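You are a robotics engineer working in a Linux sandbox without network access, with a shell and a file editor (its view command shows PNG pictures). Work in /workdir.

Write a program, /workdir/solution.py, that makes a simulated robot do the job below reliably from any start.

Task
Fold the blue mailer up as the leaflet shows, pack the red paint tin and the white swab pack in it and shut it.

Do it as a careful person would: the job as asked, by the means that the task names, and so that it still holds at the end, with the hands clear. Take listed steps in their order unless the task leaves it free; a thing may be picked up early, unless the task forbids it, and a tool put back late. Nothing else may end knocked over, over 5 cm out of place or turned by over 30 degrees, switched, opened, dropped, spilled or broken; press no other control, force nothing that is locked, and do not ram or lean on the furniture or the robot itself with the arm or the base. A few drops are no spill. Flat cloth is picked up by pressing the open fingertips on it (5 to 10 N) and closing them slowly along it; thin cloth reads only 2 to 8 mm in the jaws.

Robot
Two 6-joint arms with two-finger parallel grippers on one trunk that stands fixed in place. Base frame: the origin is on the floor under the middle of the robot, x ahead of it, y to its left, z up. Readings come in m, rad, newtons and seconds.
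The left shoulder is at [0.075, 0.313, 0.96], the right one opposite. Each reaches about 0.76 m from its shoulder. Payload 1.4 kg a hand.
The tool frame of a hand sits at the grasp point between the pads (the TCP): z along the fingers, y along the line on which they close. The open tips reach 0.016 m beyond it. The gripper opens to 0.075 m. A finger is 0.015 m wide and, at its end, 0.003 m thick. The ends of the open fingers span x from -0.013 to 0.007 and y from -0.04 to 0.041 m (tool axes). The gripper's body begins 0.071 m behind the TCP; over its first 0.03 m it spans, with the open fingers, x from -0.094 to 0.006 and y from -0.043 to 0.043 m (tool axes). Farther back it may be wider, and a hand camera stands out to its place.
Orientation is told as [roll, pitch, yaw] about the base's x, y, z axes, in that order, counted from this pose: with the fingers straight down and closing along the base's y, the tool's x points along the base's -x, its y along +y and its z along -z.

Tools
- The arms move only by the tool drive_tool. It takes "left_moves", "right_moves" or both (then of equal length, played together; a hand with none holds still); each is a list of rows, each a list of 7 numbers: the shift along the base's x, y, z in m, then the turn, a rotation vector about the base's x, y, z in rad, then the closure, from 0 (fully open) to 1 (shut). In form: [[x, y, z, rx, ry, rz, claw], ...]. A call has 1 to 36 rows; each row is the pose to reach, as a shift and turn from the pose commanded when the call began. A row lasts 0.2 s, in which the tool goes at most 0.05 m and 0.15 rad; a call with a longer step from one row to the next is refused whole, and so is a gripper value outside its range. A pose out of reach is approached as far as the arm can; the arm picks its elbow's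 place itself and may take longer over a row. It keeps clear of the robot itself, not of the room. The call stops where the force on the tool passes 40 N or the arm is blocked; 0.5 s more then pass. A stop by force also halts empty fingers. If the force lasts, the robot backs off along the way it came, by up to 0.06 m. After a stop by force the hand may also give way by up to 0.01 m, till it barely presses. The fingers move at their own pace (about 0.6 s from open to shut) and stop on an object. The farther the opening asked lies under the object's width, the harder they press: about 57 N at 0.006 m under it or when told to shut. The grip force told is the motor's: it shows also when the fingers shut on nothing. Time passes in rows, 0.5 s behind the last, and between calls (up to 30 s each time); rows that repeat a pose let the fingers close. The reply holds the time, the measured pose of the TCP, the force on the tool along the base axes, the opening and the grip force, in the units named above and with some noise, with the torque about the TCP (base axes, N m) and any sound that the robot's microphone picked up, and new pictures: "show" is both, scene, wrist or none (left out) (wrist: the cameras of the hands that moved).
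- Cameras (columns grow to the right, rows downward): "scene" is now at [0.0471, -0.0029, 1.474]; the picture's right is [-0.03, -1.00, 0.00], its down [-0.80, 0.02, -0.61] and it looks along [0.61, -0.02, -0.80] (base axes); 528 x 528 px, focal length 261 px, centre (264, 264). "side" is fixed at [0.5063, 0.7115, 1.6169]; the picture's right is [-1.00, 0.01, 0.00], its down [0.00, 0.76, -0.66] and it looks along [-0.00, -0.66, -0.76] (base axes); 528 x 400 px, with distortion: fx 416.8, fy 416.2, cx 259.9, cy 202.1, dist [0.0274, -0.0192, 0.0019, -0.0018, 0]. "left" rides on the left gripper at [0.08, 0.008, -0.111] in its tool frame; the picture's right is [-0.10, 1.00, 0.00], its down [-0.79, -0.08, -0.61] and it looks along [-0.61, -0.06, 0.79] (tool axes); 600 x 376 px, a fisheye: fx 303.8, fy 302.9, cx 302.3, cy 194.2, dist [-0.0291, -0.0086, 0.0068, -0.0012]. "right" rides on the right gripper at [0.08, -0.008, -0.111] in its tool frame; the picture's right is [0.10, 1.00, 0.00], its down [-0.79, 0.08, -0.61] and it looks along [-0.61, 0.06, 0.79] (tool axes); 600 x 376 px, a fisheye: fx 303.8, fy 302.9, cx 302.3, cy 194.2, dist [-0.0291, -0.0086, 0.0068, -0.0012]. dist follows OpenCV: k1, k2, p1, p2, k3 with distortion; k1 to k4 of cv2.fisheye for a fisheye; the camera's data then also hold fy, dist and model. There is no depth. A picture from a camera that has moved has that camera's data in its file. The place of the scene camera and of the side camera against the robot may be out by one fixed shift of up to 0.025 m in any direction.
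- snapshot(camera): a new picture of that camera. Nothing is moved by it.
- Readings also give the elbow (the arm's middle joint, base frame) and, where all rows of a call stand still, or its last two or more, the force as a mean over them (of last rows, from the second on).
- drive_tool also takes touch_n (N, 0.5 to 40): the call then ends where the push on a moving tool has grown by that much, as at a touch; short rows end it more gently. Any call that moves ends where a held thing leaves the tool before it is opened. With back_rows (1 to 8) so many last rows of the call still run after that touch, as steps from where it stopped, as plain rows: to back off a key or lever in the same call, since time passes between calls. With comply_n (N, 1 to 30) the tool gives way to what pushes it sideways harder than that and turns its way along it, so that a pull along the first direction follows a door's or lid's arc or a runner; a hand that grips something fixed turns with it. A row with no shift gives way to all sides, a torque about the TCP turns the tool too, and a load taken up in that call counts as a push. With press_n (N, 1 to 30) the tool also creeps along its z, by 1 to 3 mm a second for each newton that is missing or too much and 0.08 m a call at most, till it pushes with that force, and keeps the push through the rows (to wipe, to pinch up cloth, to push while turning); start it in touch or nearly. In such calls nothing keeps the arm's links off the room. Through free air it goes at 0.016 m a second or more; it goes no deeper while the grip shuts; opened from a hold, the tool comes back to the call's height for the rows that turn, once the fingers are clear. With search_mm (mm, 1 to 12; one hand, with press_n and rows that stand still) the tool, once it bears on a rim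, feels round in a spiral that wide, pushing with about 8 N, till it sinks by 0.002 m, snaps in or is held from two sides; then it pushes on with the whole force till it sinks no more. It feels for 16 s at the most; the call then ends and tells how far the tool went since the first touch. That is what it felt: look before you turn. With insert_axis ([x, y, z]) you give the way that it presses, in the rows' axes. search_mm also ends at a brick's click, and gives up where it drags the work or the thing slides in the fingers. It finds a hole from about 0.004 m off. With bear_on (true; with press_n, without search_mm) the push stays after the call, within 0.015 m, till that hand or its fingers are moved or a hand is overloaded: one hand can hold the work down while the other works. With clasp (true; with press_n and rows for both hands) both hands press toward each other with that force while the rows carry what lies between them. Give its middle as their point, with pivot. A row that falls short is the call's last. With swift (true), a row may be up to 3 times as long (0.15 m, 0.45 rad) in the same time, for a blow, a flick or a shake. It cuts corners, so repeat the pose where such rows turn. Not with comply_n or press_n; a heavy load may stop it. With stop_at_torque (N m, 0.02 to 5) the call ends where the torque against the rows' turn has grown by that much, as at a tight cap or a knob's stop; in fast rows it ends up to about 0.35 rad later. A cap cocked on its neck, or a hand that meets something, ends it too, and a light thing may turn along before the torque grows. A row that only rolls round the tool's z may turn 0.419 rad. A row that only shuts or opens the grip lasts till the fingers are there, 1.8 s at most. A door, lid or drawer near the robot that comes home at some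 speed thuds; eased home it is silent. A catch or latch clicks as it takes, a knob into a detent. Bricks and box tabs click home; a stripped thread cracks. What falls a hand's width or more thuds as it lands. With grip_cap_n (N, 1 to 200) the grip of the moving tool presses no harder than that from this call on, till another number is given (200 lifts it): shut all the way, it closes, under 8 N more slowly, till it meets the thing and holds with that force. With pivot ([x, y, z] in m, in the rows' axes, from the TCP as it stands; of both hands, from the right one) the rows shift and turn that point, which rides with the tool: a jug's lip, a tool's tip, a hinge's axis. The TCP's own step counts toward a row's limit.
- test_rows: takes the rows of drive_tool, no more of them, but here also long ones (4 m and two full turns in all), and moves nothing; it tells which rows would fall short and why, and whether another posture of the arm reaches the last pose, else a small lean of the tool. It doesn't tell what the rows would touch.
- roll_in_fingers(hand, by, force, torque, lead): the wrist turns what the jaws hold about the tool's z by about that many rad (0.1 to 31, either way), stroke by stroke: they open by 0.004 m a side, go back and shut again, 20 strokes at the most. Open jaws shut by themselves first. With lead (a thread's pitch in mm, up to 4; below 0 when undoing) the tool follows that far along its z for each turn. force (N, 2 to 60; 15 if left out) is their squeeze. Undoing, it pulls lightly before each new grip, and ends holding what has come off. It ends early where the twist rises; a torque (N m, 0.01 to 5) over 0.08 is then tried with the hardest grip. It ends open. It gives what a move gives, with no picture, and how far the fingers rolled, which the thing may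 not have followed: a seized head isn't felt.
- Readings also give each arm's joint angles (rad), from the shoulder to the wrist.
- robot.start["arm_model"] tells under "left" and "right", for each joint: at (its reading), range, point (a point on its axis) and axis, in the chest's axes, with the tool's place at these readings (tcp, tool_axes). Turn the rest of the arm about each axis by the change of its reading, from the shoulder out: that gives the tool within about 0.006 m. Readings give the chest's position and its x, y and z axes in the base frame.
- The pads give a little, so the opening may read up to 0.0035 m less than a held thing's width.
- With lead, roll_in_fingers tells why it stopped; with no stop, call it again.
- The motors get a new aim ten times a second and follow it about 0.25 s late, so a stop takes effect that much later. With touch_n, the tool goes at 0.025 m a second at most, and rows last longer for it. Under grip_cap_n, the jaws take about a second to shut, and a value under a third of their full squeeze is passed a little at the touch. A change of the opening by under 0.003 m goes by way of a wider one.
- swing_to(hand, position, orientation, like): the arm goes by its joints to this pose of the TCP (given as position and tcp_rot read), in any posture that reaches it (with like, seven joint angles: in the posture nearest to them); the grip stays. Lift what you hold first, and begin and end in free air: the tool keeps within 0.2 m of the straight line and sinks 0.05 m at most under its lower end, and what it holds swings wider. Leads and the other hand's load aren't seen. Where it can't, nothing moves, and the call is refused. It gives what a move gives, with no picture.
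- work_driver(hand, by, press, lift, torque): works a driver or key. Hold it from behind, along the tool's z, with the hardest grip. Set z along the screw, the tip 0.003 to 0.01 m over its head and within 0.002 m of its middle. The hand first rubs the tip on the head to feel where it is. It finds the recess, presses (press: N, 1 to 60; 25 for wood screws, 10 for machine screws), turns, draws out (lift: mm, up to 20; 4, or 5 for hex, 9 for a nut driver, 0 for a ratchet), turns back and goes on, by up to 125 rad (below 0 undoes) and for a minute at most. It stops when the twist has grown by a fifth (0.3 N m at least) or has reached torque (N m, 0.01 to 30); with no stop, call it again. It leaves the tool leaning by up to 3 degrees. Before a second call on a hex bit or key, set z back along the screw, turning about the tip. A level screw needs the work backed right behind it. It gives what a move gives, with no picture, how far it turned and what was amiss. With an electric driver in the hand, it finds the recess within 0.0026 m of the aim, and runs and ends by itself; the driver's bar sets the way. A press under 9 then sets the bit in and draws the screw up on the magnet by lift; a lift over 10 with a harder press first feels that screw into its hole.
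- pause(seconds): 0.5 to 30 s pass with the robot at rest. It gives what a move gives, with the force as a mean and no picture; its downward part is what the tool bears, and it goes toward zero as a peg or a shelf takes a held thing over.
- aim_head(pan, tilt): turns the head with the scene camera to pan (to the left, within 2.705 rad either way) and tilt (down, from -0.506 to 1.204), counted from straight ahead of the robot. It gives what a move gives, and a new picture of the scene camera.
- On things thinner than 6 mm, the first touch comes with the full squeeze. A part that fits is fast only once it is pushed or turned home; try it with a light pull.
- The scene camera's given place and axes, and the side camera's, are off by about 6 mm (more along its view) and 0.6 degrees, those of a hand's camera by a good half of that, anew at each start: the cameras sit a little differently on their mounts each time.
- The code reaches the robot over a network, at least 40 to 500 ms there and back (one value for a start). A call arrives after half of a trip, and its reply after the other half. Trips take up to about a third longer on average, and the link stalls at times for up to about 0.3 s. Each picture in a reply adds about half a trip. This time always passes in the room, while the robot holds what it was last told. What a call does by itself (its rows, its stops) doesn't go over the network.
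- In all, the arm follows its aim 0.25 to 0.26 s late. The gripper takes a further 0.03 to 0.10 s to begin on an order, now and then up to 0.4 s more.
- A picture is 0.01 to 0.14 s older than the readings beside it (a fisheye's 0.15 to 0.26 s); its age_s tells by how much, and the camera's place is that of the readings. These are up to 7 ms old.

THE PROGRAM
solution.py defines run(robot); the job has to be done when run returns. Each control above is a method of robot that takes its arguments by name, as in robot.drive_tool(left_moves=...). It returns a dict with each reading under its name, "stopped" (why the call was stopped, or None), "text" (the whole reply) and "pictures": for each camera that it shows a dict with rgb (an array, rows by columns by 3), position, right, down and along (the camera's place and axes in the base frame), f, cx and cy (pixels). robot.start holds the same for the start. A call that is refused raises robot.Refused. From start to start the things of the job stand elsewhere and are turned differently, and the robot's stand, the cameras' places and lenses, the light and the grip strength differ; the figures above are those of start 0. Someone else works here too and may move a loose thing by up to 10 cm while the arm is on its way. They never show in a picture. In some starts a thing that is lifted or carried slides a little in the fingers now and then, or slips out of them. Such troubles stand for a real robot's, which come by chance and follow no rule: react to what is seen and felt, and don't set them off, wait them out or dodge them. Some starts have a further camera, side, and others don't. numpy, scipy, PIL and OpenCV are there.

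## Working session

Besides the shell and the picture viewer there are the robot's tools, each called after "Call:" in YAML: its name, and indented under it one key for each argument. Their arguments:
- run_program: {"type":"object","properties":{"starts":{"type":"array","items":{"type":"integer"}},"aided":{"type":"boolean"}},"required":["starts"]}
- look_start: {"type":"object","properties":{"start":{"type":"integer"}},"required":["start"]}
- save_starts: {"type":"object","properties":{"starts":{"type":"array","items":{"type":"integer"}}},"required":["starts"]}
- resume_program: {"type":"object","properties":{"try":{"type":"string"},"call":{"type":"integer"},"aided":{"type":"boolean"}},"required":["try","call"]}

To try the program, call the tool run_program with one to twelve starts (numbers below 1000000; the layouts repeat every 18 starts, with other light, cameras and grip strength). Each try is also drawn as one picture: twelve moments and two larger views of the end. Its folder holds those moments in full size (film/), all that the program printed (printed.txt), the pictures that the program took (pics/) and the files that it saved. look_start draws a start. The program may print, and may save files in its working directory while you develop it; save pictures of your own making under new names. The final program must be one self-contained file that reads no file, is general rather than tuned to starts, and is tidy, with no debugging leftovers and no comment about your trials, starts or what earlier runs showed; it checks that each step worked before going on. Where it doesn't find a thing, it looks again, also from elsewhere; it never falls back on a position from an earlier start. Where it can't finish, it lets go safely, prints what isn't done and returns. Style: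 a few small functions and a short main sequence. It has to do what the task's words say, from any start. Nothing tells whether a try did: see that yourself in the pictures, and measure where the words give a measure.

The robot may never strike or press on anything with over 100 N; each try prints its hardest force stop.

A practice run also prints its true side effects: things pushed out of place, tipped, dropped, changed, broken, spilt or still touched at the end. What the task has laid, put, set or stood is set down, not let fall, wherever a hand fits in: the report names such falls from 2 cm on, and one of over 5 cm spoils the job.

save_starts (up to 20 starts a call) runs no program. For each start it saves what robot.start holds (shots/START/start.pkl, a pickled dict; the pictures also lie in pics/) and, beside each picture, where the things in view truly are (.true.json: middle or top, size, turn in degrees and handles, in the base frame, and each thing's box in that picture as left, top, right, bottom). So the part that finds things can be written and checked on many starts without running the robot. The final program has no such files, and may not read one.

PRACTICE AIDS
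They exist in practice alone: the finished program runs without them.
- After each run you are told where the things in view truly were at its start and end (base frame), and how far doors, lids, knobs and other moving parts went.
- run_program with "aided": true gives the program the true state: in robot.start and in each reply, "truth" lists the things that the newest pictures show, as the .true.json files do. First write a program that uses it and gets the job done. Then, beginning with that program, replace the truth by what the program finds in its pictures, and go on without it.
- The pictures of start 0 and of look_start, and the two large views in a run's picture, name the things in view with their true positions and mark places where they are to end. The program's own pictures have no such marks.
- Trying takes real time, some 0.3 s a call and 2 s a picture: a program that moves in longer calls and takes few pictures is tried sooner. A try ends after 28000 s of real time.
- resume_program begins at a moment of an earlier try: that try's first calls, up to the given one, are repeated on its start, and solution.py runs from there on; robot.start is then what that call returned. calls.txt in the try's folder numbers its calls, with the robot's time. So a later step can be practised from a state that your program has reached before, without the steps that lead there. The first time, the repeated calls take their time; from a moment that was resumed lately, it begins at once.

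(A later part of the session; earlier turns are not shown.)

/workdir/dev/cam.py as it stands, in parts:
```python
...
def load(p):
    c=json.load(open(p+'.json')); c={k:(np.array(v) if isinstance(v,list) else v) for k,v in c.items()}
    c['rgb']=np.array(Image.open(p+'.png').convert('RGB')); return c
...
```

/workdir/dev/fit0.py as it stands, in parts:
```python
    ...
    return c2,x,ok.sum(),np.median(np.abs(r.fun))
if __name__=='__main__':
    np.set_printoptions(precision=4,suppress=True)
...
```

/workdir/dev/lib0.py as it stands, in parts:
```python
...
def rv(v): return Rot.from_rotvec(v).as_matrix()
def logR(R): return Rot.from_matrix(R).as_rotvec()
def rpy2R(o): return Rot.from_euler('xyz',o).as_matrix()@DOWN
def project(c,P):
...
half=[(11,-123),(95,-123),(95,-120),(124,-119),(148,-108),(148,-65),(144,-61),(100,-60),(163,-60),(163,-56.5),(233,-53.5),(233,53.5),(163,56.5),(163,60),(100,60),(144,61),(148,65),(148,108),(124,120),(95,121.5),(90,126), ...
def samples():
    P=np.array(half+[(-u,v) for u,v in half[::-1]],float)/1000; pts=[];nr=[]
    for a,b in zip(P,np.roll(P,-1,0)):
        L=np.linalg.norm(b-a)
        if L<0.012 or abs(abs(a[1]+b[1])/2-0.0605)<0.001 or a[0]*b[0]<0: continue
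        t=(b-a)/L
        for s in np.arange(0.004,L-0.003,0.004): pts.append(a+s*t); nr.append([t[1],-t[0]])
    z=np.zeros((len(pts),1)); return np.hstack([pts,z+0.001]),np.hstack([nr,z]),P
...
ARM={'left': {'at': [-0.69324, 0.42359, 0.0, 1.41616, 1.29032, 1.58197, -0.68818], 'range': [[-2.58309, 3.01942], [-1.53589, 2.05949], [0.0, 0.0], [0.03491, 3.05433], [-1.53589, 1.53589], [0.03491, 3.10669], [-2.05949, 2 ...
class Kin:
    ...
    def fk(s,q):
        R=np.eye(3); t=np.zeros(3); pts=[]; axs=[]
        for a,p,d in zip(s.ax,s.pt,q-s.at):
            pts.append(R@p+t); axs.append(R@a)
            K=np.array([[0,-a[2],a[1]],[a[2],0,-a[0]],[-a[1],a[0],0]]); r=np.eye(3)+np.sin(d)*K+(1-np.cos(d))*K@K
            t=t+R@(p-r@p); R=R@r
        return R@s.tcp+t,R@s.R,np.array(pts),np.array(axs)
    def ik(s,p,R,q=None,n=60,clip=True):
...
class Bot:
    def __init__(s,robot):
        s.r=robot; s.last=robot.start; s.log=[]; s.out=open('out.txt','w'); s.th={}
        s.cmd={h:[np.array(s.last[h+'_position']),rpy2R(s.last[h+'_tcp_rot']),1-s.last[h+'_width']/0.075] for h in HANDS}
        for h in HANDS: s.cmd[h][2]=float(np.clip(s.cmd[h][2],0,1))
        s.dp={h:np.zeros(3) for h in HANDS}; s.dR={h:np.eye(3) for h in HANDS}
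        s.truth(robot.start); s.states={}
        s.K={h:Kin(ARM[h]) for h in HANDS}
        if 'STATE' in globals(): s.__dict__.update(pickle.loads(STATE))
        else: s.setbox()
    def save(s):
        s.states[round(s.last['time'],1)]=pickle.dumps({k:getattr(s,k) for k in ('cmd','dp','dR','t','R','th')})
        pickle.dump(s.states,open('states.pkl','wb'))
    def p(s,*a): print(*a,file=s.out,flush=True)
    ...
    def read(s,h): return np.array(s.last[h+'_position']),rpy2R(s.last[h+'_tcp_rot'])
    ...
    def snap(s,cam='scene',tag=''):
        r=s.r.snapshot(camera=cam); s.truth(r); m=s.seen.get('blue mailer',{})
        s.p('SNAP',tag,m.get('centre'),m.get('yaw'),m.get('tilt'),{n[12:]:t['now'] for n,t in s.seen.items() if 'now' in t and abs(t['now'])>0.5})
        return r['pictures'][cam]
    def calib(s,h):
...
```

Call:
run_program:
  starts: [10,12,28]
  aided: true

```text
start 10: the program ran to its end; ended at 80 s after 22 calls; force stops 0; side effects: none; picture: runs/018_start10/film.png
truly, at the start (base frame, m): blue mailer middle [0.344, -0.004, 0.741], turned -76.0 degrees; red paint tin middle [0.382, 0.308, 0.749], turned 156.0 degrees; blue mailer inside top [0.348, -0.003, 0.743], turned -76.0 degrees; white swab pack middle [0.27, -0.332, 0.75], turned -10.0 degrees; blue mailer right wall top middle [0.385, -0.166, 0.741], turned to 0.0 degrees (shut 90.0, open 0.0); blue mailer right inner wall middle [0.394, -0.2, 0.741], turned to 0.0 degrees (shut 90.0, open 0.0); blue mailer right outer wall middle [0.376, -0.131, 0.741], turned to -0.0 degrees (shut 90.0, open 0.0); blue mailer right front ear middle [0.287, -0.144, 0.741], turned to -0.0 degrees (shut 90.0, open 0.0); blue mailer right back ear middle [0.461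, -0.1, 0.741], turned to 0.0 degrees (shut 90.0, open 0.0); blue mailer left front ear middle [0.227, 0.091, 0.741], turned to -0.0 degrees (shut 90.0, open 0.0); blue mailer left outer wall middle [0.312, 0.123, 0.741], turned to -0.0 degrees (shut 90.0, open 0.0); blue mailer left wall top middle [0.303, 0.157, 0.741], turned to 0.0 degrees (shut 90.0, open 0.0); blue mailer front wall middle [0.256, -0.027, 0.741], turned to 0.0 degrees (shut 90.0, open 0.0); blue mailer left inner wall middle [0.294, 0.192, 0.741], turned to 0.0 degrees (shut 90.0, open 0.0); blue mailer left back ear middle [0.402, 0.135, 0.741], turned to 0.0 degrees (shut 90.0, open 0.0); blue mailer back wall middle [0.433, 0.018, 0.741], turned to -0.0 degrees (shut 90.0, open 0.0)
truly, at the end (base frame, m): blue mailer middle [0.344, -0.004, 0.741], turned -76.0 degrees; red paint tin middle [0.382, 0.308, 0.749], turned 156.0 degrees; blue mailer inside top [0.348, -0.003, 0.743], turned -76.0 degrees; white swab pack middle [0.27, -0.332, 0.75], turned -10.0 degrees; blue mailer left inner wall middle [0.294, 0.192, 0.741], turned to 0.0 degrees (shut 90.0, open 0.0); blue mailer left wall top middle [0.303, 0.157, 0.741], turned to 0.0 degrees (shut 90.0, open 0.0); blue mailer left back ear middle [0.402, 0.135, 0.741], turned to 0.0 degrees (shut 90.0, open 0.0); blue mailer left outer wall middle [0.312, 0.123, 0.741], turned to -0.0 degrees (shut 90.0, open 0.0); blue mailer right wall top middle [0.385, -0.166, 0.741], turned to 0.0 degrees (shut 90.0, open 0.0); blue mailer right outer wall middle [0.376, -0.131, 0.741], turned to -0.0 degrees (shut 90.0, open 0.0); blue mailer right inner wall middle [0.394, -0.2, 0.741], turned to 0.0 degrees (shut 90.0, open 0.0); blue mailer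 right front ear middle [0.287, -0.144, 0.741], turned to -0.0 degrees (shut 90.0, open 0.0); blue mailer left lid wing middle [0.493, 0.148, 0.741], turned to 0.0 degrees (shut 90.0, open 0.0); blue mailer right back ear middle [0.461, -0.1, 0.741], turned to 0.0 degrees (shut 90.0, open 0.0); blue mailer left front ear middle [0.227, 0.091, 0.741], turned to -0.0 degrees (shut 90.0, open 0.0); blue mailer front wall middle [0.256, -0.027, 0.741], turned to 0.0 degrees (shut 90.0, open 0.0)
truly, parts that move: blue mailer right wall top turns from 90 (shut) to 0 (open) degrees: 0 at the start, 0 to 0 on the way, 0 at the end; blue mailer right inner wall turns from 90 (shut) to 0 (open) degrees: 0 at the start, 0 to 0 on the way, 0 at the end; blue mailer right outer wall turns from 90 (shut) to 0 (open) degrees: -0 at the start, -0 to -0 on the way, -0 at the end; blue mailer right front ear turns from 90 (shut) to 0 (open) degrees: -0 at the start, -0 to -0 on the way, -0 at the end; blue mailer right back ear turns from 90 (shut) to 0 (open) degrees: 0 at the start, 0 to 0 on the way, 0 at the end; blue mailer left front ear turns from 90 (shut) to 0 (open) degrees: -0 at the start, -0 to -0 on the way, -0 at the end; blue mailer left outer wall turns from 90 (shut) to 0 (open) degrees: -0 at the start, -0 to -0 on the way, -0 at the end; blue mailer left wall top turns from 90 (shut) to 0 (open) degrees: 0 at the start, 0 to 0 on the way, 0 at the end

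start 12: the program ran to its end; ended at 76 s after 22 calls; force stops 0; side effects: none; picture: runs/018_start12/film.png
truly, at the start (base frame, m): blue mailer middle [0.438, -0.028, 0.741], turned -88.0 degrees; red paint tin middle [0.34, 0.253, 0.749], turned -107.0 degrees; blue mailer inside top [0.442, -0.028, 0.743], turned -88.0 degrees; white swab pack middle [0.574, -0.423, 0.75], turned -169.0 degrees; blue mailer left front ear middle [0.344, 0.09, 0.741], turned to -0.0 degrees (shut 90.0, open 0.0); blue mailer front wall middle [0.347, -0.032, 0.741], turned to 0.0 degrees (shut 90.0, open 0.0); blue mailer left outer wall middle [0.434, 0.102, 0.741], turned to -0.0 degrees (shut 90.0, open 0.0); blue mailer left wall top middle [0.433, 0.138, 0.741], turned to 0.0 degrees (shut 90.0, open 0.0); blue mailer left inner wall middle [0.431, 0.174, 0.741], turned to 0.0 degrees (shut 90.0, open 0.0); blue mailer left back ear middle [0.524, 0.096, 0.741], turned to 0.0 degrees (shut 90.0, open 0.0); blue mailer right front ear middle [0.352, -0.153, 0.741], turned to -0.0 degrees (shut 90.0, open 0.0); blue mailer back wall middle [0.53, -0.025, 0.741], turned to -0.0 degrees (shut 90.0, open 0.0); blue mailer right inner wall middle [0.445, -0.23, 0.741], turned to 0.0 degrees (shut 90.0, open 0.0); blue mailer right outer wall middle [0.443, -0.159, 0.741], turned to -0.0 degrees (shut 90.0, open 0.0); blue mailer right wall top middle [0.444, -0.195, 0.741], turned to 0.0 degrees (shut 90.0, open 0.0)
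truly, at the end (base frame, m): blue mailer middle [0.438, -0.028, 0.741], turned -88.0 degrees; red paint tin middle [0.34, 0.253, 0.749], turned -107.0 degrees; blue mailer inside top [0.442, -0.028, 0.743], turned -88.0 degrees; white swab pack middle [0.574, -0.423, 0.75], turned -169.0 degrees; blue mailer left outer wall middle [0.434, 0.102, 0.741], turned to -0.0 degrees (shut 90.0, open 0.0); blue mailer left wall top middle [0.433, 0.138, 0.741], turned to 0.0 degrees (shut 90.0, open 0.0); blue mailer left inner wall middle [0.431, 0.174, 0.741], turned to 0.0 degrees (shut 90.0, open 0.0); blue mailer left back ear middle [0.524, 0.096, 0.741], turned to 0.0 degrees (shut 90.0, open 0.0); blue mailer right inner wall middle [0.445, -0.23, 0.741], turned to 0.0 degrees (shut 90.0, open 0.0); blue mailer left front ear middle [0.344, 0.09, 0.741], turned to -0.0 degrees (shut 90.0, open 0.0); blue mailer right wall top middle [0.444, -0.195, 0.741], turned to 0.0 degrees (shut 90.0, open 0.0); blue mailer right outer wall middle [0.443, -0.159, 0.741], turned to -0.0 degrees (shut 90.0, open 0.0); blue mailer right back ear middle [0.533, -0.147, 0.741], turned to 0.0 degrees (shut 90.0, open 0.0); blue mailer back wall middle [0.53, -0.025, 0.741], turned to -0.0 degrees (shut 90.0, open 0.0); blue mailer left lid wing middle [0.616, 0.089, 0.741], turned to 0.0 degrees (shut 90.0, open 0.0); blue mailer front wall middle [0.347, -0.032, 0.741], turned to 0.0 degrees (shut 90.0, open 0.0)
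truly, parts that move: blue mailer left front ear turns from 90 (shut) to 0 (open) degrees: -0 at the start, -0 to -0 on the way, -0 at the end; blue mailer front wall turns from 90 (shut) to 0 (open) degrees: 0 at the start, 0 to 0 on the way, 0 at the end; blue mailer left outer wall turns from 90 (shut) to 0 (open) degrees: -0 at the start, -0 to -0 on the way, -0 at the end; blue mailer left wall top turns from 90 (shut) to 0 (open) degrees: 0 at the start, 0 to 0 on the way, 0 at the end; blue mailer left inner wall turns from 90 (shut) to 0 (open) degrees: 0 at the start, 0 to 0 on the way, 0 at the end; blue mailer left back ear turns from 90 (shut) to 0 (open) degrees: 0 at the start, 0 to 0 on the way, 0 at the end; blue mailer right front ear turns from 90 (shut) to 0 (open) degrees: -0 at the start, -0 to -0 on the way, -0 at the end; blue mailer back wall turns from 90 (shut) to 0 (open) degrees: -0 at the start, -0 to -0 on the way, -0 at the end

start 28: the program ran to its end; ended at 78 s after 22 calls; force stops 0; side effects: none; picture: runs/018_start28/film.png
truly, at the start (base frame, m): blue mailer middle [0.344, -0.004, 0.741], turned -76.0 degrees; red paint tin middle [0.382, 0.308, 0.749], turned 156.0 degrees; blue mailer inside top [0.348, -0.003, 0.743], turned -76.0 degrees; white swab pack middle [0.27, -0.332, 0.75], turned -10.0 degrees; blue mailer right front ear middle [0.287, -0.144, 0.741], turned to -0.0 degrees (shut 90.0, open 0.0); blue mailer right outer wall middle [0.376, -0.131, 0.741], turned to -0.0 degrees (shut 90.0, open 0.0); blue mailer right wall top middle [0.385, -0.166, 0.741], turned to 0.0 degrees (shut 90.0, open 0.0); blue mailer front wall middle [0.256, -0.027, 0.741], turned to 0.0 degrees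 (shut 90.0, open 0.0); blue mailer right inner wall middle [0.394, -0.2, 0.741], turned to 0.0 degrees (shut 90.0, open 0.0); blue mailer right back ear middle [0.461, -0.1, 0.741], turned to 0.0 degrees (shut 90.0, open 0.0); blue mailer left front ear middle [0.227, 0.091, 0.741], turned to -0.0 degrees (shut 90.0, open 0.0); blue mailer left outer wall middle [0.312, 0.123, 0.741], turned to -0.0 degrees (shut 90.0, open 0.0); blue mailer left wall top middle [0.303, 0.157, 0.741], turned to 0.0 degrees (shut 90.0, open 0.0); blue mailer left inner wall middle [0.294, 0.192, 0.741], turned to 0.0 degrees (shut 90.0, open 0.0); blue mailer back wall middle [0.433, 0.018, 0.741], turned to -0.0 degrees (shut 90.0, open 0.0); blue mailer left back ear middle [0.402, 0.135, 0.741], turned to 0.0 degrees (shut 90.0, open 0.0)
truly, at the end (base frame, m): blue mailer middle [0.344, -0.004, 0.741], turned -76.0 degrees; red paint tin middle [0.382, 0.308, 0.749], turned 156.0 degrees; blue mailer inside top [0.348, -0.003, 0.743], turned -76.0 degrees; white swab pack middle [0.27, -0.332, 0.75], turned -10.0 degrees; blue mailer left inner wall middle [0.294, 0.192, 0.741], turned to 0.0 degrees (shut 90.0, open 0.0); blue mailer left wall top middle [0.303, 0.157, 0.741], turned to 0.0 degrees (shut 90.0, open 0.0); blue mailer left outer wall middle [0.312, 0.123, 0.741], turned to -0.0 degrees (shut 90.0, open 0.0); blue mailer left back ear middle [0.402, 0.135, 0.741], turned to 0.0 degrees (shut 90.0, open 0.0); blue mailer right wall top middle [0.385, -0.166, 0.741], turned to 0.0 degrees (shut 90.0, open 0.0); blue mailer right outer wall middle [0.376, -0.131, 0.741], turned to -0.0 degrees (shut 90.0, open 0.0); blue mailer right inner wall middle [0.394,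 -0.2, 0.741], turned to 0.0 degrees (shut 90.0, open 0.0); blue mailer right front ear middle [0.287, -0.144, 0.741], turned to -0.0 degrees (shut 90.0, open 0.0); blue mailer right back ear middle [0.461, -0.1, 0.741], turned to 0.0 degrees (shut 90.0, open 0.0); blue mailer left lid wing middle [0.493, 0.148, 0.741], turned to 0.0 degrees (shut 90.0, open 0.0); blue mailer left front ear middle [0.227, 0.091, 0.741], turned to -0.0 degrees (shut 90.0, open 0.0); blue mailer front wall middle [0.256, -0.027, 0.741], turned to 0.0 degrees (shut 90.0, open 0.0)
truly, parts that move: blue mailer right front ear turns from 90 (shut) to 0 (open) degrees: -0 at the start, -0 to -0 on the way, -0 at the end; blue mailer right outer wall turns from 90 (shut) to 0 (open) degrees: -0 at the start, -0 to -0 on the way, -0 at the end; blue mailer right wall top turns from 90 (shut) to 0 (open) degrees: 0 at the start, 0 to 0 on the way, 0 at the end; blue mailer front wall turns from 90 (shut) to 0 (open) degrees: 0 at the start, 0 to 0 on the way, 0 at the end; blue mailer right inner wall turns from 90 (shut) to 0 (open) degrees: 0 at the start, 0 to 0 on the way, 0 at the end; blue mailer right back ear turns from 90 (shut) to 0 (open) degrees: 0 at the start, 0 to 0 on the way, 0 at the end; blue mailer left front ear turns from 90 (shut) to 0 (open) degrees: -0 at the start, -0 to -0 on the way, -0 at the end; blue mailer left outer wall turns from 90 (shut) to 0 (open) degrees: -0 at the start, -0 to -0 on the way, -0 at the end
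```

```bash
cd /workdir; grep -h '>>' runs/01[89]*/out.txt runs/020*/out.txt | cut -c1-200 | head; python3 dev/mon.py 018 6 0.45 right@0:12 left@0:12
```

```text
grep: runs/020*/out.txt: No such file or directory
```

View /workdir/pics/a.png

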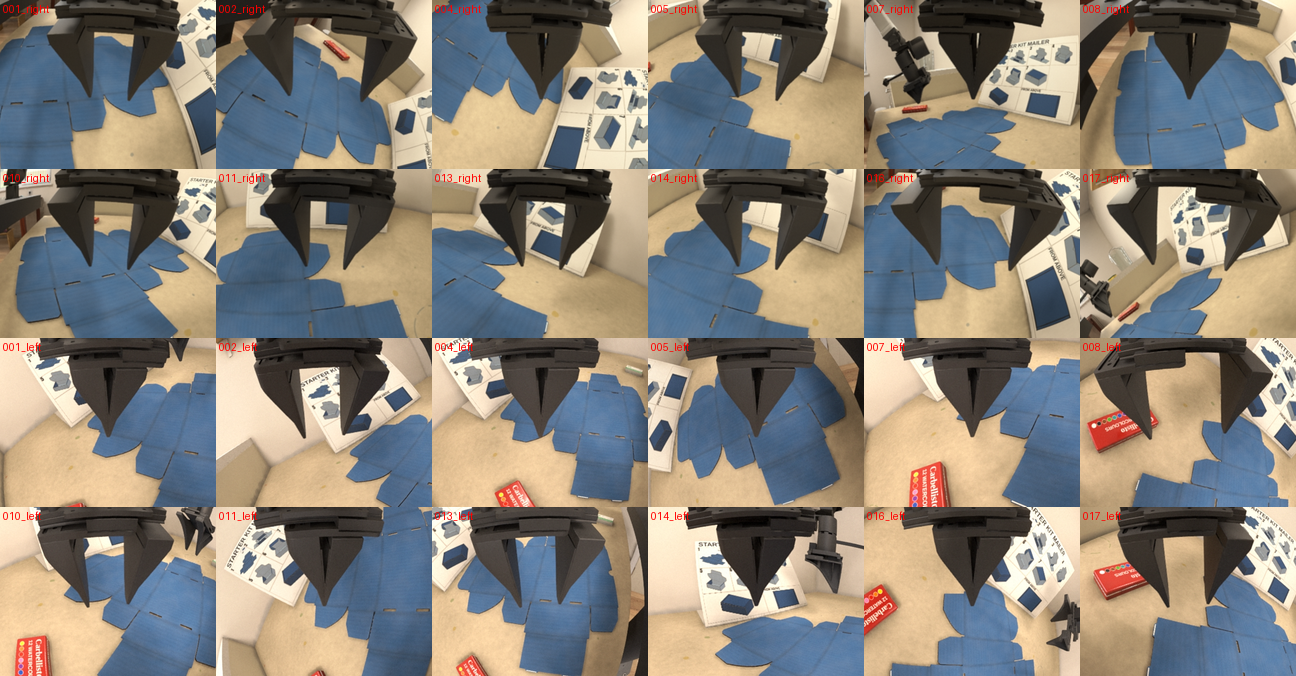

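```bash
cd /workdir; cat > dev/fric.py <<'E'
import sys,glob; exec(open('/workdir/dev/lib0.py').read())
np.set_printoptions(precision=2)
for run in sorted(glob.glob('/workdir/runs/018*')):
    log=pickle.load(open(run+'/log.pkl','rb'))
    for h in HANDS:
        K=Kin(ARM[h]); E=[];D=[];prev=None; fk=[]
        for r,c in log:
            q=np.array(r[h+'_joint angles'])[[0,1,3,4,5,6]]; qc,e=K.ik(c[h][0],c[h][1],q)
            fk.append(np.linalg.norm(K.fk(q)[0]-r[h+'_position']))
            if prev is not None:
                qb,_=K.ik(c[h][0]+0.1*(prev[0]-c[h][0]),rv(0.1*logR(prev[1]@c[h][1].T))@c[h][1],qc)
                E.append(np.degrees(q-qc)); D.append(np.degrees(qc-qb))
            prev=c[h]
        E=np.array(E);D=np.array(D); print(run[-7:],h,'fk',max(fk)*1000)
        for j in range(6):
            a=E[D[:,j]>0.4,j]; b=E[D[:,j]<-0.4,j]
            print('  j',j,'up %.2f+-%.2f (%d) down %.2f+-%.2f (%d)'%(a.mean(),a.std(),len(a),b.mean(),b.std(),len(b)))
E
python3 dev/fric.py 2>&1
```

```text
start10 left fk 0.8587487086533834
  j 0 up -0.28+-0.06 (9) down 0.21+-0.11 (10)
  j 1 up -0.69+-0.24 (13) down 0.58+-0.16 (6)
  j 2 up -0.42+-0.15 (8) down 0.72+-0.14 (10)
  j 3 up -0.50+-0.24 (11) down 0.54+-0.24 (10)
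  j 4 up -0.59+-0.16 (11) down 0.49+-0.20 (8)
  j 5 up -0.45+-0.15 (12) down 0.30+-0.08 (7)
start10 right fk 0.9336261432988283
  j 0 up -0.23+-0.12 (5) down 0.15+-0.09 (9)
  j 1 up -0.80+-0.24 (8) down 0.64+-0.26 (7)
  j 2 up -0.29+-0.22 (11) down 0.64+-0.33 (9)
  j 3 up -0.42+-0.28 (7) down 0.31+-0.24 (13)
  j 4 up -0.51+-0.10 (8) down 0.50+-0.14 (11)
  j 5 up -0.50+-0.16 (8) down 0.42+-0.17 (10)
start12 left fk 1.00541704944866
  j 0 up -0.31+-0.20 (7) down 0.22+-0.13 (7)
  j 1 up -0.84+-0.61 (12) down 0.76+-0.36 (8)
  j 2 up -0.46+-0.40 (10) down 1.09+-1.70 (10)
  j 3 up -0.84+-0.93 (8) down 0.55+-0.42 (11)
  j 4 up -0.53+-0.11 (8) down 0.42+-0.16 (6)
  j 5 up -0.35+-0.19 (10) down 0.43+-0.13 (10)
start12 right fk 0.6728046576655871
  j 0 up -0.26+-0.11 (8) down 0.25+-0.11 (9)
  j 1 up -0.80+-0.42 (13) down 0.65+-0.18 (4)
  j 2 up -0.39+-0.28 (8) down 0.90+-0.41 (11)
  j 3 up -0.60+-0.30 (12) down 0.37+-0.38 (8)
  j 4 up -0.48+-0.12 (8) down 0.40+-0.14 (8)
  j 5 up -0.43+-0.21 (8) down 0.48+-0.21 (9)
start28 left fk 0.714573679385389
  j 0 up -0.25+-0.27 (9) down 0.08+-0.12 (10)
  j 1 up -0.52+-0.27 (13) down 0.79+-0.22 (6)
  j 2 up -0.33+-0.22 (8) down 0.60+-0.34 (10)
  j 3 up -0.50+-0.23 (11) down 0.29+-0.27 (10)
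  j 4 up -0.59+-0.15 (11) down 0.36+-0.19 (8)
  j 5 up -0.43+-0.29 (12) down 0.32+-0.19 (7)
start28 right fk 1.0263806043804644
  j 0 up -0.26+-0.16 (5) down 0.16+-0.10 (9)
  j 1 up -0.64+-0.33 (8) down 0.68+-0.29 (7)
  j 2 up -0.53+-0.24 (11) down 0.29+-0.34 (9)
  j 3 up -0.21+-0.29 (7) down 0.53+-0.41 (13)
  j 4 up -0.54+-0.17 (8) down 0.56+-0.19 (11)
  j 5 up -0.47+-0.21 (8) down 0.52+-0.16 (10)
```

```bash
cd /workdir; cat > dev/cal.py <<'E'
import sys,glob,json; exec(open('/workdir/dev/lib0.py').read())
pts,nr,_=samples(); pts[:,2]=0.003
def edges(c,q,n,rad,maps):
    s=np.arange(-rad-4,rad+4.01,0.25); S=q[:,None]+s[None,:,None]*n[:,None]
    B,W,D=[map_coordinates(I,[S[...,1],S[...,0]],order=1,cval=0) for I in maps]
    m=len(s); sl=lambda A,o:A[:,16+o:m-16+o]
    g=(sl(D,-4)-sl(D,4))*(sl(B,-12)>0.1)*(np.maximum(sl(W,12),sl(W,16))>0.5)
    k=g.argmax(1); return g.max(1)>6, s[16:-16][k]
def prep(c):
    im=c['rgb'].astype(float); B=(im[...,2]-im[...,0])/(im.sum(2)+30)
    return B,((B<-0.02)&(im.sum(2)>240)).astype(float),np.maximum(im[...,2]-im[...,0],0)
def fit(c,t,R):
    maps=prep(c); A=np.array([c['right'],c['down'],c['along']])
    W=lambda x,P:(P@R.T+t-c['position'])@rv(x[:3]).T+c['position']+x[3:]
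    def geo(x):
        q=project(c,W(x,pts)); n=project(c,W(x,pts+0.002*nr))-q
        tg=project(c,W(x,pts+0.002*np.cross(nr,[0,0,1])))-q; tg/=np.linalg.norm(tg,axis=1)[:,None]
        n-=tg*(n*tg).sum(1)[:,None]; return q,n/np.linalg.norm(n,axis=1)[:,None]
    best=None; bl=cv2.GaussianBlur((maps[0]>0.1)*1.,(0,0),4); wm=cv2.GaussianBlur(maps[1],(0,0),4); C=[]
    for a in range(-8,9,2):
        for b in range(-8,9,2):
            x=np.r_[rad(np.array([a,b,0]))@A,0,0,0]; q,n=geo(x); f=lambda I,p:map_coordinates(I,p.T[::-1],order=0)
            C.append(((f(bl,q-6*n)*f(wm,q+6*n)).sum(),x))
    for _,x in sorted(C,key=lambda z:-z[0])[:3]:
        for r_ in (20,14,8,5,3,3):
            q,n=geo(x); ok,d=edges(c,q,n,r_,maps); tgt=q+d[:,None]*n
            r=least_squares(lambda x:np.r_[((project(c,W(x,pts[ok]))-tgt[ok])*n[ok]).sum(1),x[:3]*5,x[3:]*30],x,loss='cauchy',f_scale=max(0.5,r_/6)); x=r.x
        sc=(np.abs(r.fun[:-6])<1).sum()
        if best is None or sc>best[0]: best=(sc,x,ok,tgt,n,np.median(np.abs(r.fun[:-6])))
    return best
if __name__=='__main__':
    out={}
    for run in sorted(glob.glob('/workdir/runs/018*')):
        log=pickle.load(open(run+'/log.pkl','rb')); t,a={'10':((.344,-.004),-76),'28':((.344,-.004),-76),'12':((.438,-.028),-88)}[run[-2:]]
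        t=np.array([*t,.74]); R=rv([0,0,rad(a)])
        for h in HANDS:
            L=[]
            for r,_ in log:
                c={k:(np.array(v) if isinstance(v,list) else v) for k,v in r['pictures'][h].items()}; sc,x,ok,tgt,n,e=fit(c,t,R); del c['rgb']
                L.append(dict(c=c,sc=sc,x=x,ok=ok,tgt=tgt,n=n,e=e,q=np.array(r[h+'_joint angles'])[[0,1,3,4,5,6]],p=np.array(r[h+'_position']),R=rpy2R(r[h+'_tcp_rot']),w=r[h+'_width']))
            out[run[-2:],h]=(t,R,L); print(run[-2:],h,[(l['sc'],round(l['e'],1)) for l in L].__repr__().replace('np.int64','').replace('np.float64','').replace('(','').replace(')','').replace(', ',' '))
    pickle.dump(out,open('/workdir/dev/cal.pkl','wb'))
E
time python3 dev/cal.py
```

```text
10 left [158 0.4 160 0.3 259 0.3 201 0.3 140 0.3 169 0.3 216 0.3 140 0.3 204 0.3 193 0.3 175 0.3 181 0.3 212 0.3 162 0.3 152 0.3 120 0.2 240 0.3 171 0.2 169 0.3 195 0.3 226 0.3 214 0.3]
10 right [203 0.4 227 0.3 177 0.3 177 0.3 258 0.3 196 0.3 216 0.3 152 0.3 157 0.3 159 0.3 214 0.5 182 0.3 244 0.3 192 0.3 237 0.3 220 0.3 142 0.3 246 0.3 154 0.3 219 0.3 212 0.3 224 0.3]
12 left [179 0.2 259 0.3 179 0.2 208 0.3 254 0.3 238 0.3 186 0.3 152 0.3 158 0.3 157 0.2 180 0.3 285 0.3 138 0.2 155 0.3 260 0.2 260 0.3 210 0.3 203 0.3 238 0.3 205 0.2 228 0.4 250 0.3]
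12 right [177 0.3 222 0.3 174 0.3 185 0.3 238 0.3 243 0.3 224 0.3 203 0.5 228 0.3 204 0.3 176 0.2 188 0.3 205 0.3 182 0.3 161 0.3 205 0.3 225 0.3 231 0.3 208 0.3 283 0.3 208 0.3 283 0.3]
28 left [163 0.3 170 0.3 263 0.3 201 0.4 160 0.3 173 0.3 221 0.3 145 0.3 205 0.3 214 0.4 179 0.3 191 0.3 187 0.3 170 0.3 161 0.3 136 0.3 271 0.3 182 0.3 180 0.3 182 0.3 226 0.3 224 0.3]
28 right [196 0.4 226 0.3 185 0.3 192 0.3 253 0.3 197 0.3 224 0.3 155 0.3 154 0.3 160 0.3 215 0.4 198 0.3 232 0.3 189 0.3 252 0.3 238 0.3 142 0.3 248 0.3 160 0.3 214 0.3 213 0.3 233 0.3]
real	0m42.606s
user	0m42.150s
sys	0m0.553s
```

```bash
cd /workdir; cat > dev/cal2.py <<'E'
import sys; sys.path.insert(0,'/workdir/dev'); from cal import *
np.set_printoptions(precision=2)
D=pickle.load(open('/workdir/dev/cal.pkl','rb'))
def torque(K,q):
    p,R,pt,ax=K.fk(q); tau=np.zeros(6)
    for m,c,n in ((1.0,(pt[1]+pt[2])/2,2),(1.0,(pt[2]+pt[3])/2,3),(0.35,pt[3],3),(0.35,(pt[4]+pt[5])/2,4),(0.8,p+R@[-0.03,0,-0.09],6)):
        tau[:n]+=(np.cross(ax[:n],c-pt[:n])@[0,0,-9.81*m])
    return tau
def campose(K,l,dq,mnt):
    c=l['c']; p0,R0=K.fk(l['q'])[:2]; p1,R1=K.fk(l['q']+dq)[:2]; Q=R1@R0.T
    A=l['R']@rv(mnt[:3])@l['R'].T
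    pos=l['p']+(p1-p0)+Q@(c['position']-l['p']+l['R']@mnt[3:]); Q=Q@A
    return dict(c,position=pos,right=Q@c['right'],down=Q@c['down'],along=Q@c['along']),l['p']+(p1-p0)+R1@R0.T@l['R']@[0,0,0.016]
def run(key,nflex,back=False,verbose=True):
    t,R,L=D[key]; K=Kin(ARM[key[1]])
    for i,l in enumerate(L): l['tau']=torque(K,l['q'])
    def dq(x,l):
        d=x[:6].copy()
        if nflex: d[1:5]+=x[15:19]*l['tau'][1:5]
        if back: d[1:]+=x[19:24]*np.tanh(l['tau'][1:]/0.1)
        return d
    def res(x,flat=True):
        out=[]; P=pts@(rv([0,0,x[14]])@R).T+t+[x[12],x[13],0]
        for l in L:
            c,_=campose(K,l,dq(x,l),x[6:12]); ok=l['ok']
            out.append(((project(c,P[ok])-l['tgt'][ok])*l['n'][ok]).sum(1))
        return np.concatenate(out+[x[:6]/0.05,x[6:9]/0.01,x[9:12]/0.004,x[12:14]/0.0001,[x[14]/0.002],x[15:]/0.05]) if flat else out
    x=np.zeros(24)
    for fs in (5,1): x=least_squares(res,x,loss='cauchy',f_scale=fs,x_scale=0.01).x
    e=[np.median(np.abs(o)) for o in res(x,False)]
    err=[]
    for l in L:
        c,tip=campose(K,l,dq(x,l),x[6:12]); Q=rv(l['x'][:3]).T; pos=l['c']['position']-Q@l['x'][3:]
        A=np.array([c['right'],c['down'],c['along']]); B=np.array([Q@l['c'][k] for k in('right','down','along')])
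        tip2=pos+B.T@A@(tip-c['position']); tip2=rv([0,0,x[14]])@(tip2-t)+t+[x[12],x[13],0]; err.append((tip2-tip)*1000)
    err=np.array(err)
    print(key,nflex,'px %.2f max %.2f'%(np.median(e),max(e)),'tiperr',err.std(0),'off',np.degrees(x[:6]),'mnt',np.degrees(x[6:9]),x[9:12]*1000,'yaw %.1f'%np.degrees(x[14]),'flex',np.degrees(x[15:19]),'back',np.degrees(x[19:]))
    return x
if __name__=='__main__':
    for key in D:
        run(key,0); run(key,1); run(key,1,True)
E
time python3 dev/cal2.py
```

```text
('10', 'left') 0 px 0.62 max 1.52 tiperr [0.68 1.04 1.08] off [ 1.31 -0.71  1.56  1.4   2.31 44.66] mnt [ 0.14 -0.03 45.81] [-47.    83.94   3.72] yaw -0.4 flex [0. 0. 0. 0.] back [0. 0. 0. 0. 0.]
('10', 'left') 1 px 0.50 max 1.30 tiperr [0.63 1.06 0.95] off [ 1.25 -0.87  1.01  1.48  2.35 65.23] mnt [ 0.22 -0.07 66.35] [-84.37 105.24   4.18] yaw -0.4 flex [ 0.05  0.06  0.16 -0.43] back [0. 0. 0. 0. 0.]
('10', 'left') 1 px 0.58 max 1.13 tiperr [0.72 0.94 1.19] off [ 1.22 -0.57  0.7   1.13  2.31 -0.68] mnt [ 0.08 -0.04  0.4 ] [-4.85  1.42  3.63] yaw -0.3 flex [ 0.07  0.04  0.19 -1.61] back [-0.57  0.7   0.1   0.41 -0.1 ]
('10', 'right') 0 px 0.77 max 1.67 tiperr [1.08 1.93 1.18] off [-1.08 -0.06 -0.82 -6.04 -0.28 27.71] mnt [  0.11  -0.05 -26.36] [-19.03 -49.41   3.06] yaw -0.7 flex [0. 0. 0. 0.] back [0. 0. 0. 0. 0.]
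('10', 'right') 1 px 0.59 max 1.00 tiperr [0.93 1.51 0.81] off [-0.59 -2.82  1.19 -6.38 -0.08  1.54] mnt [ 0.07 -0.04  0.02] [-3.26  2.99  3.92] yaw -0.4 flex [ 0.16 -0.08  0.41  0.  ] back [0. 0. 0. 0. 0.]
('10', 'right') 1 px 0.52 max 1.07 tiperr [0.91 1.46 0.8 ] off [-0.45 -1.38  0.63 -6.36 -0.02  1.53] mnt [ 0.07 -0.15  0.01] [-2.66  3.11  3.25] yaw -0.2 flex [ 0.16 -0.07  0.3  -0.14] back [-1.38  0.63 -0.01  0.    0.35]
('12', 'left') 0 px 0.68 max 2.64 tiperr [0.92 1.32 0.96] off [ 0.63 -0.09  0.55  1.04  0.92 -3.97] mnt [-0.01 -0.19 -0.  ] [ 2.51 -0.55 -9.66] yaw -0.5 flex [0. 0. 0. 0.] back [0. 0. 0. 0. 0.]
('12', 'left') 1 px 0.57 max 2.21 tiperr [0.86 1.24 0.81] off [ 0.66 -1.36  0.99  1.02  0.83 29.39] mnt [-0.03 -0.22 33.39] [-22.36  68.17  -6.82] yaw -0.6 flex [ 0.07 -0.03  0.64  0.53] back [0. 0. 0. 0. 0.]
('12', 'left') 1 px 0.57 max 2.04 tiperr [0.71 1.24 0.8 ] off [ 0.57 -0.5   0.36  0.96  0.78 30.7 ] mnt [-0.13 -0.23 34.67] [-24.27  70.14  -6.84] yaw -0.5 flex [ 0.06 -0.05  0.6  -0.14] back [-0.5   0.36  0.25  0.14 -0.22]
('12', 'right') 0 px 0.62 max 0.94 tiperr [0.7  1.18 0.86] off [-1.91 -0.19  0.06  1.83 -1.37 39.05] mnt [  0.07  -0.19 -40.82] [-33.8  -73.25  -4.54] yaw -1.4 flex [0. 0. 0. 0.] back [0. 0. 0. 0. 0.]
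('12', 'right') 1 px 0.49 max 1.07 tiperr [0.64 1.22 0.73] off [-0.2  -1.38  0.9   1.59 -1.23 -1.93] mnt [ 0.01 -0.17  0.14] [-2.5   6.36 -4.48] yaw 0.3 flex [ 0.08 -0.03  0.15 -0.35] back [0. 0. 0. 0. 0.]
('12', 'right') 1 px 0.46 max 1.03 tiperr [0.64 1.21 0.77] off [-0.2  -0.68  0.44  1.62 -1.23 -1.86] mnt [ 0.01 -0.19  0.05] [-2.41  6.25 -4.58] yaw 0.3 flex [ 0.08 -0.02  0.18 -0.57] back [-0.68  0.44 -0.07  0.05  0.17]
('28', 'left') 0 px 0.68 max 1.30 tiperr [0.87 1.18 1.33] off [ 1.13 -0.76  1.72  1.24  2.31 -0.71] mnt [-0.16  0.05  0.55] [ 2.81  0.04 -8.73] yaw -0.3 flex [0. 0. 0. 0.] back [0. 0. 0. 0. 0.]
('28', 'left') 1 px 0.63 max 1.21 tiperr [0.81 1.16 1.24] off [ 1.07 -0.79  1.22  1.27  2.34 -1.03] mnt [-0.15 -0.07  0.19] [ 2.92 -0.53 -8.46] yaw -0.2 flex [ 0.04  0.05  0.13 -0.53] back [0. 0. 0. 0. 0.]
('28', 'left') 1 px 0.57 max 1.04 tiperr [0.86 0.92 1.27] off [ 1.11 -0.53  0.76  0.96  2.38 -0.98] mnt [-0.11  0.08  0.24] [ 2.75 -0.31 -9.2 ] yaw -0.2 flex [ 0.07  0.03  0.13 -1.81] back [-0.53  0.76  0.07  0.41 -0.13]
('28', 'right') 0 px 0.69 max 1.69 tiperr [1.04 1.53 1.11] off [-0.94 -0.08 -1.03 -5.83 -0.16  1.27] mnt [-0.16 -0.17 -0.07] [ 1.12 -0.04 -4.1 ] yaw -0.7 flex [0. 0. 0. 0.] back [0. 0. 0. 0. 0.]
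('28', 'right') 1 px 0.54 max 1.00 tiperr [0.88 1.33 0.82] off [-0.49 -2.69  1.16 -6.27  0.02  1.37] mnt [-0.24 -0.12 -0.04] [ 1.98 -0.45 -3.7 ] yaw -0.4 flex [ 0.16 -0.12  0.37 -0.08] back [0. 0. 0. 0. 0.]
('28', 'right') 1 px 0.52 max 0.95 tiperr [0.9  1.28 0.79] off [-0.32 -1.41  0.72 -6.35  0.03  1.41] mnt [-0.23 -0.2  -0.11] [ 2.5  -0.57 -4.49] yaw -0.2 flex [ 0.16 -0.13  0.27 -0.5 ] back [-1.41  0.72  0.02  0.12  0.32]
real	1m56.174s
user	2m53.954s
sys	0m0.495s
```

```bash
cd /workdir; cat > dev/cal3.py <<'E'
import sys; sys.path.insert(0,'/workdir/dev'); from cal import *
D=pickle.load(open('/workdir/dev/cal.pkl','rb'))
# mosaic of the flat blank from all wrist pictures, nearest view wins
res=0.0002; u,v=np.meshgrid(np.arange(-0.01,0.245,res),np.arange(0.305,-0.13,-res))
acc=np.zeros(u.shape+(3,)); wt=np.zeros(u.shape)
for (k,h),(t,R,L) in D.items():
    log=pickle.load(open(f'/workdir/runs/018_start{k}/log.pkl','rb'))
    for l,(r,_) in list(zip(L,log))[::2]:
        im=r['pictures'][h]['rgb']; c=l['c']; x=l['x']; sg=1 if h=='right' else -1
        P=np.stack([sg*u,v,0*u+0.003],-1)[::4,::4]@R.T+t; d=P-c['position']; P=d@rv(x[:3]).T+c['position']+x[3:]
        q=cv2.resize(project(c,P).astype(np.float32),None,fx=4,fy=4)[:u.shape[0],:u.shape[1]]
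        w=cv2.resize((np.abs(d[...,2])/np.linalg.norm(d,axis=2)**2)**8,None,fx=4,fy=4)[:u.shape[0],:u.shape[1]]
        m=cv2.erode((cv2.blur(im.max(2),(7,7))>85).astype(np.uint8),np.ones((9,9),np.uint8)); m[190:]=0
        w=w*cv2.remap(m,q[...,0],q[...,1],cv2.INTER_NEAREST); acc+=w[...,None]*cv2.remap(im,q[...,0],q[...,1],cv2.INTER_CUBIC); wt+=w
I=(acc/(wt[...,None]+1e-9)).astype(np.uint8).copy()
px=lambda p:(int((p[0]/1000+0.01)/res+1.5),int((0.305-p[1]/1000)/res+1.5))
for a in half: cv2.circle(I,px(a),3,(255,0,0),-1)
for a,b in zip(half,half[1:]): cv2.line(I,px(a),px(b),(255,255,0),1)
from PIL import Image
Image.fromarray(I).save('/workdir/pics/mosaic.png')
A=I[:1275,:900]; B=I[1100:,300:]; W=np.zeros((1275,900+B.shape[1],3),np.uint8); W[:,:900]=A; W[:B.shape[0],900:]=B
Image.fromarray(W).resize((1500,1020),Image.LANCZOS).save('/workdir/pics/a.png')
E
python3 dev/cal3.py
```

```text
(no output)
```

View /workdir/pics/a.png

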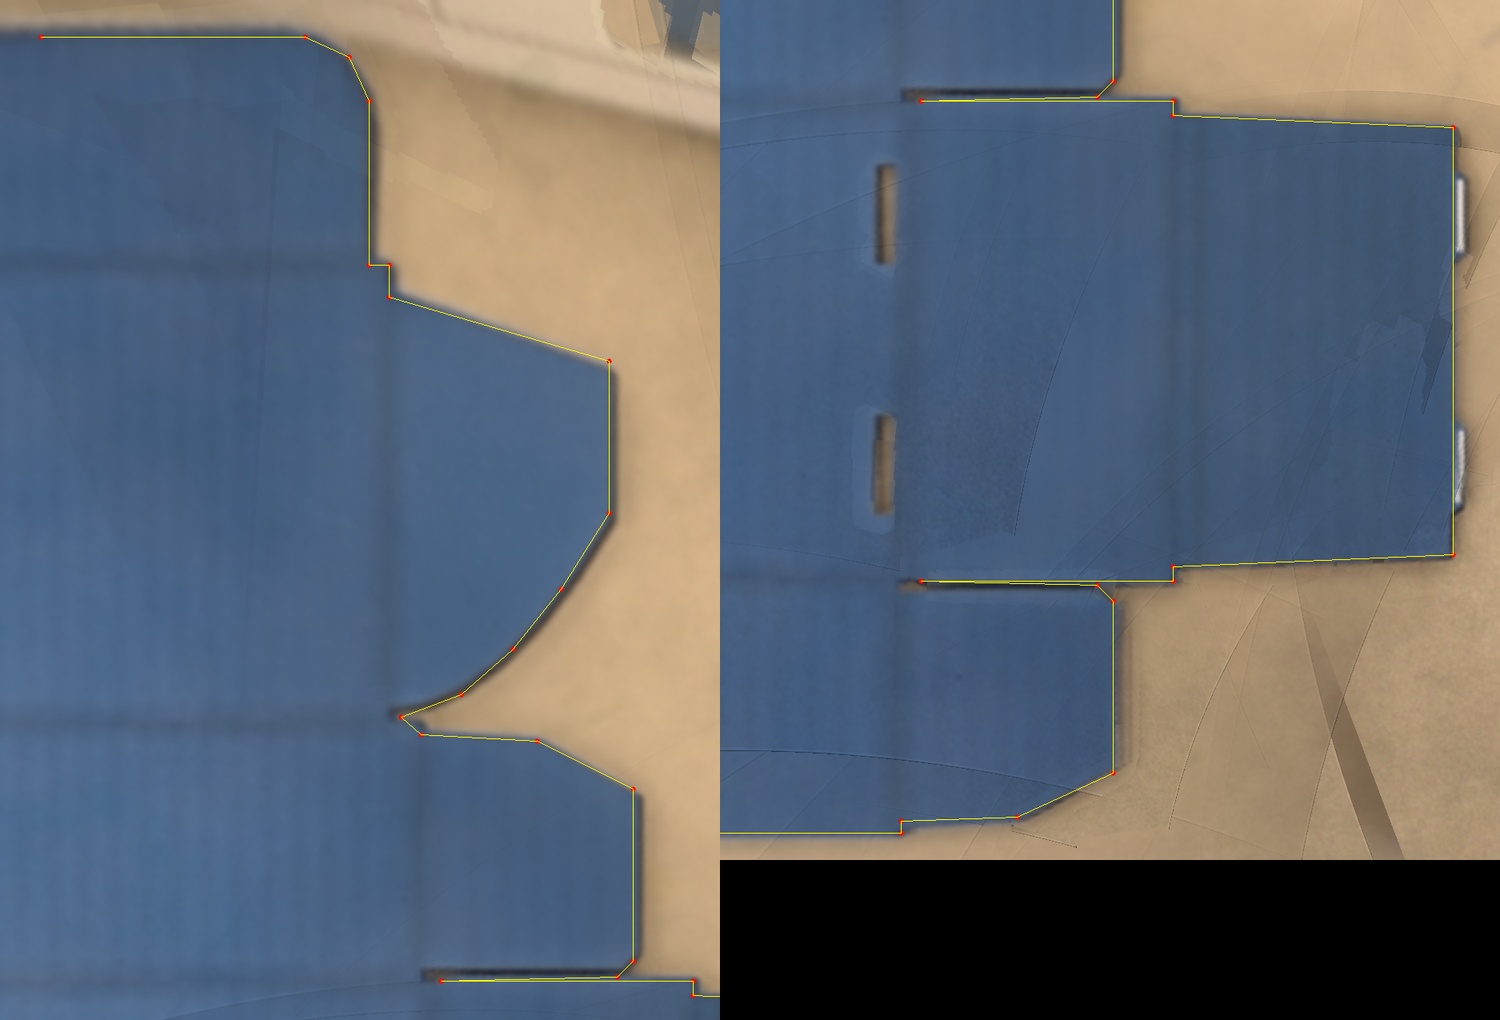

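```bash
cd /workdir
python3 - <<'E'
from PIL import Image
W=Image.new('RGB',(6*250,3*230))
for i in range(18): W.paste(Image.open(f'shots/{i}/pics/000_scene.png').crop((64,90,464,458)).resize((250,230)),(250*(i%6),230*(i//6)))
W.save('pics/a.png')
E
```

```text
(no output)
```

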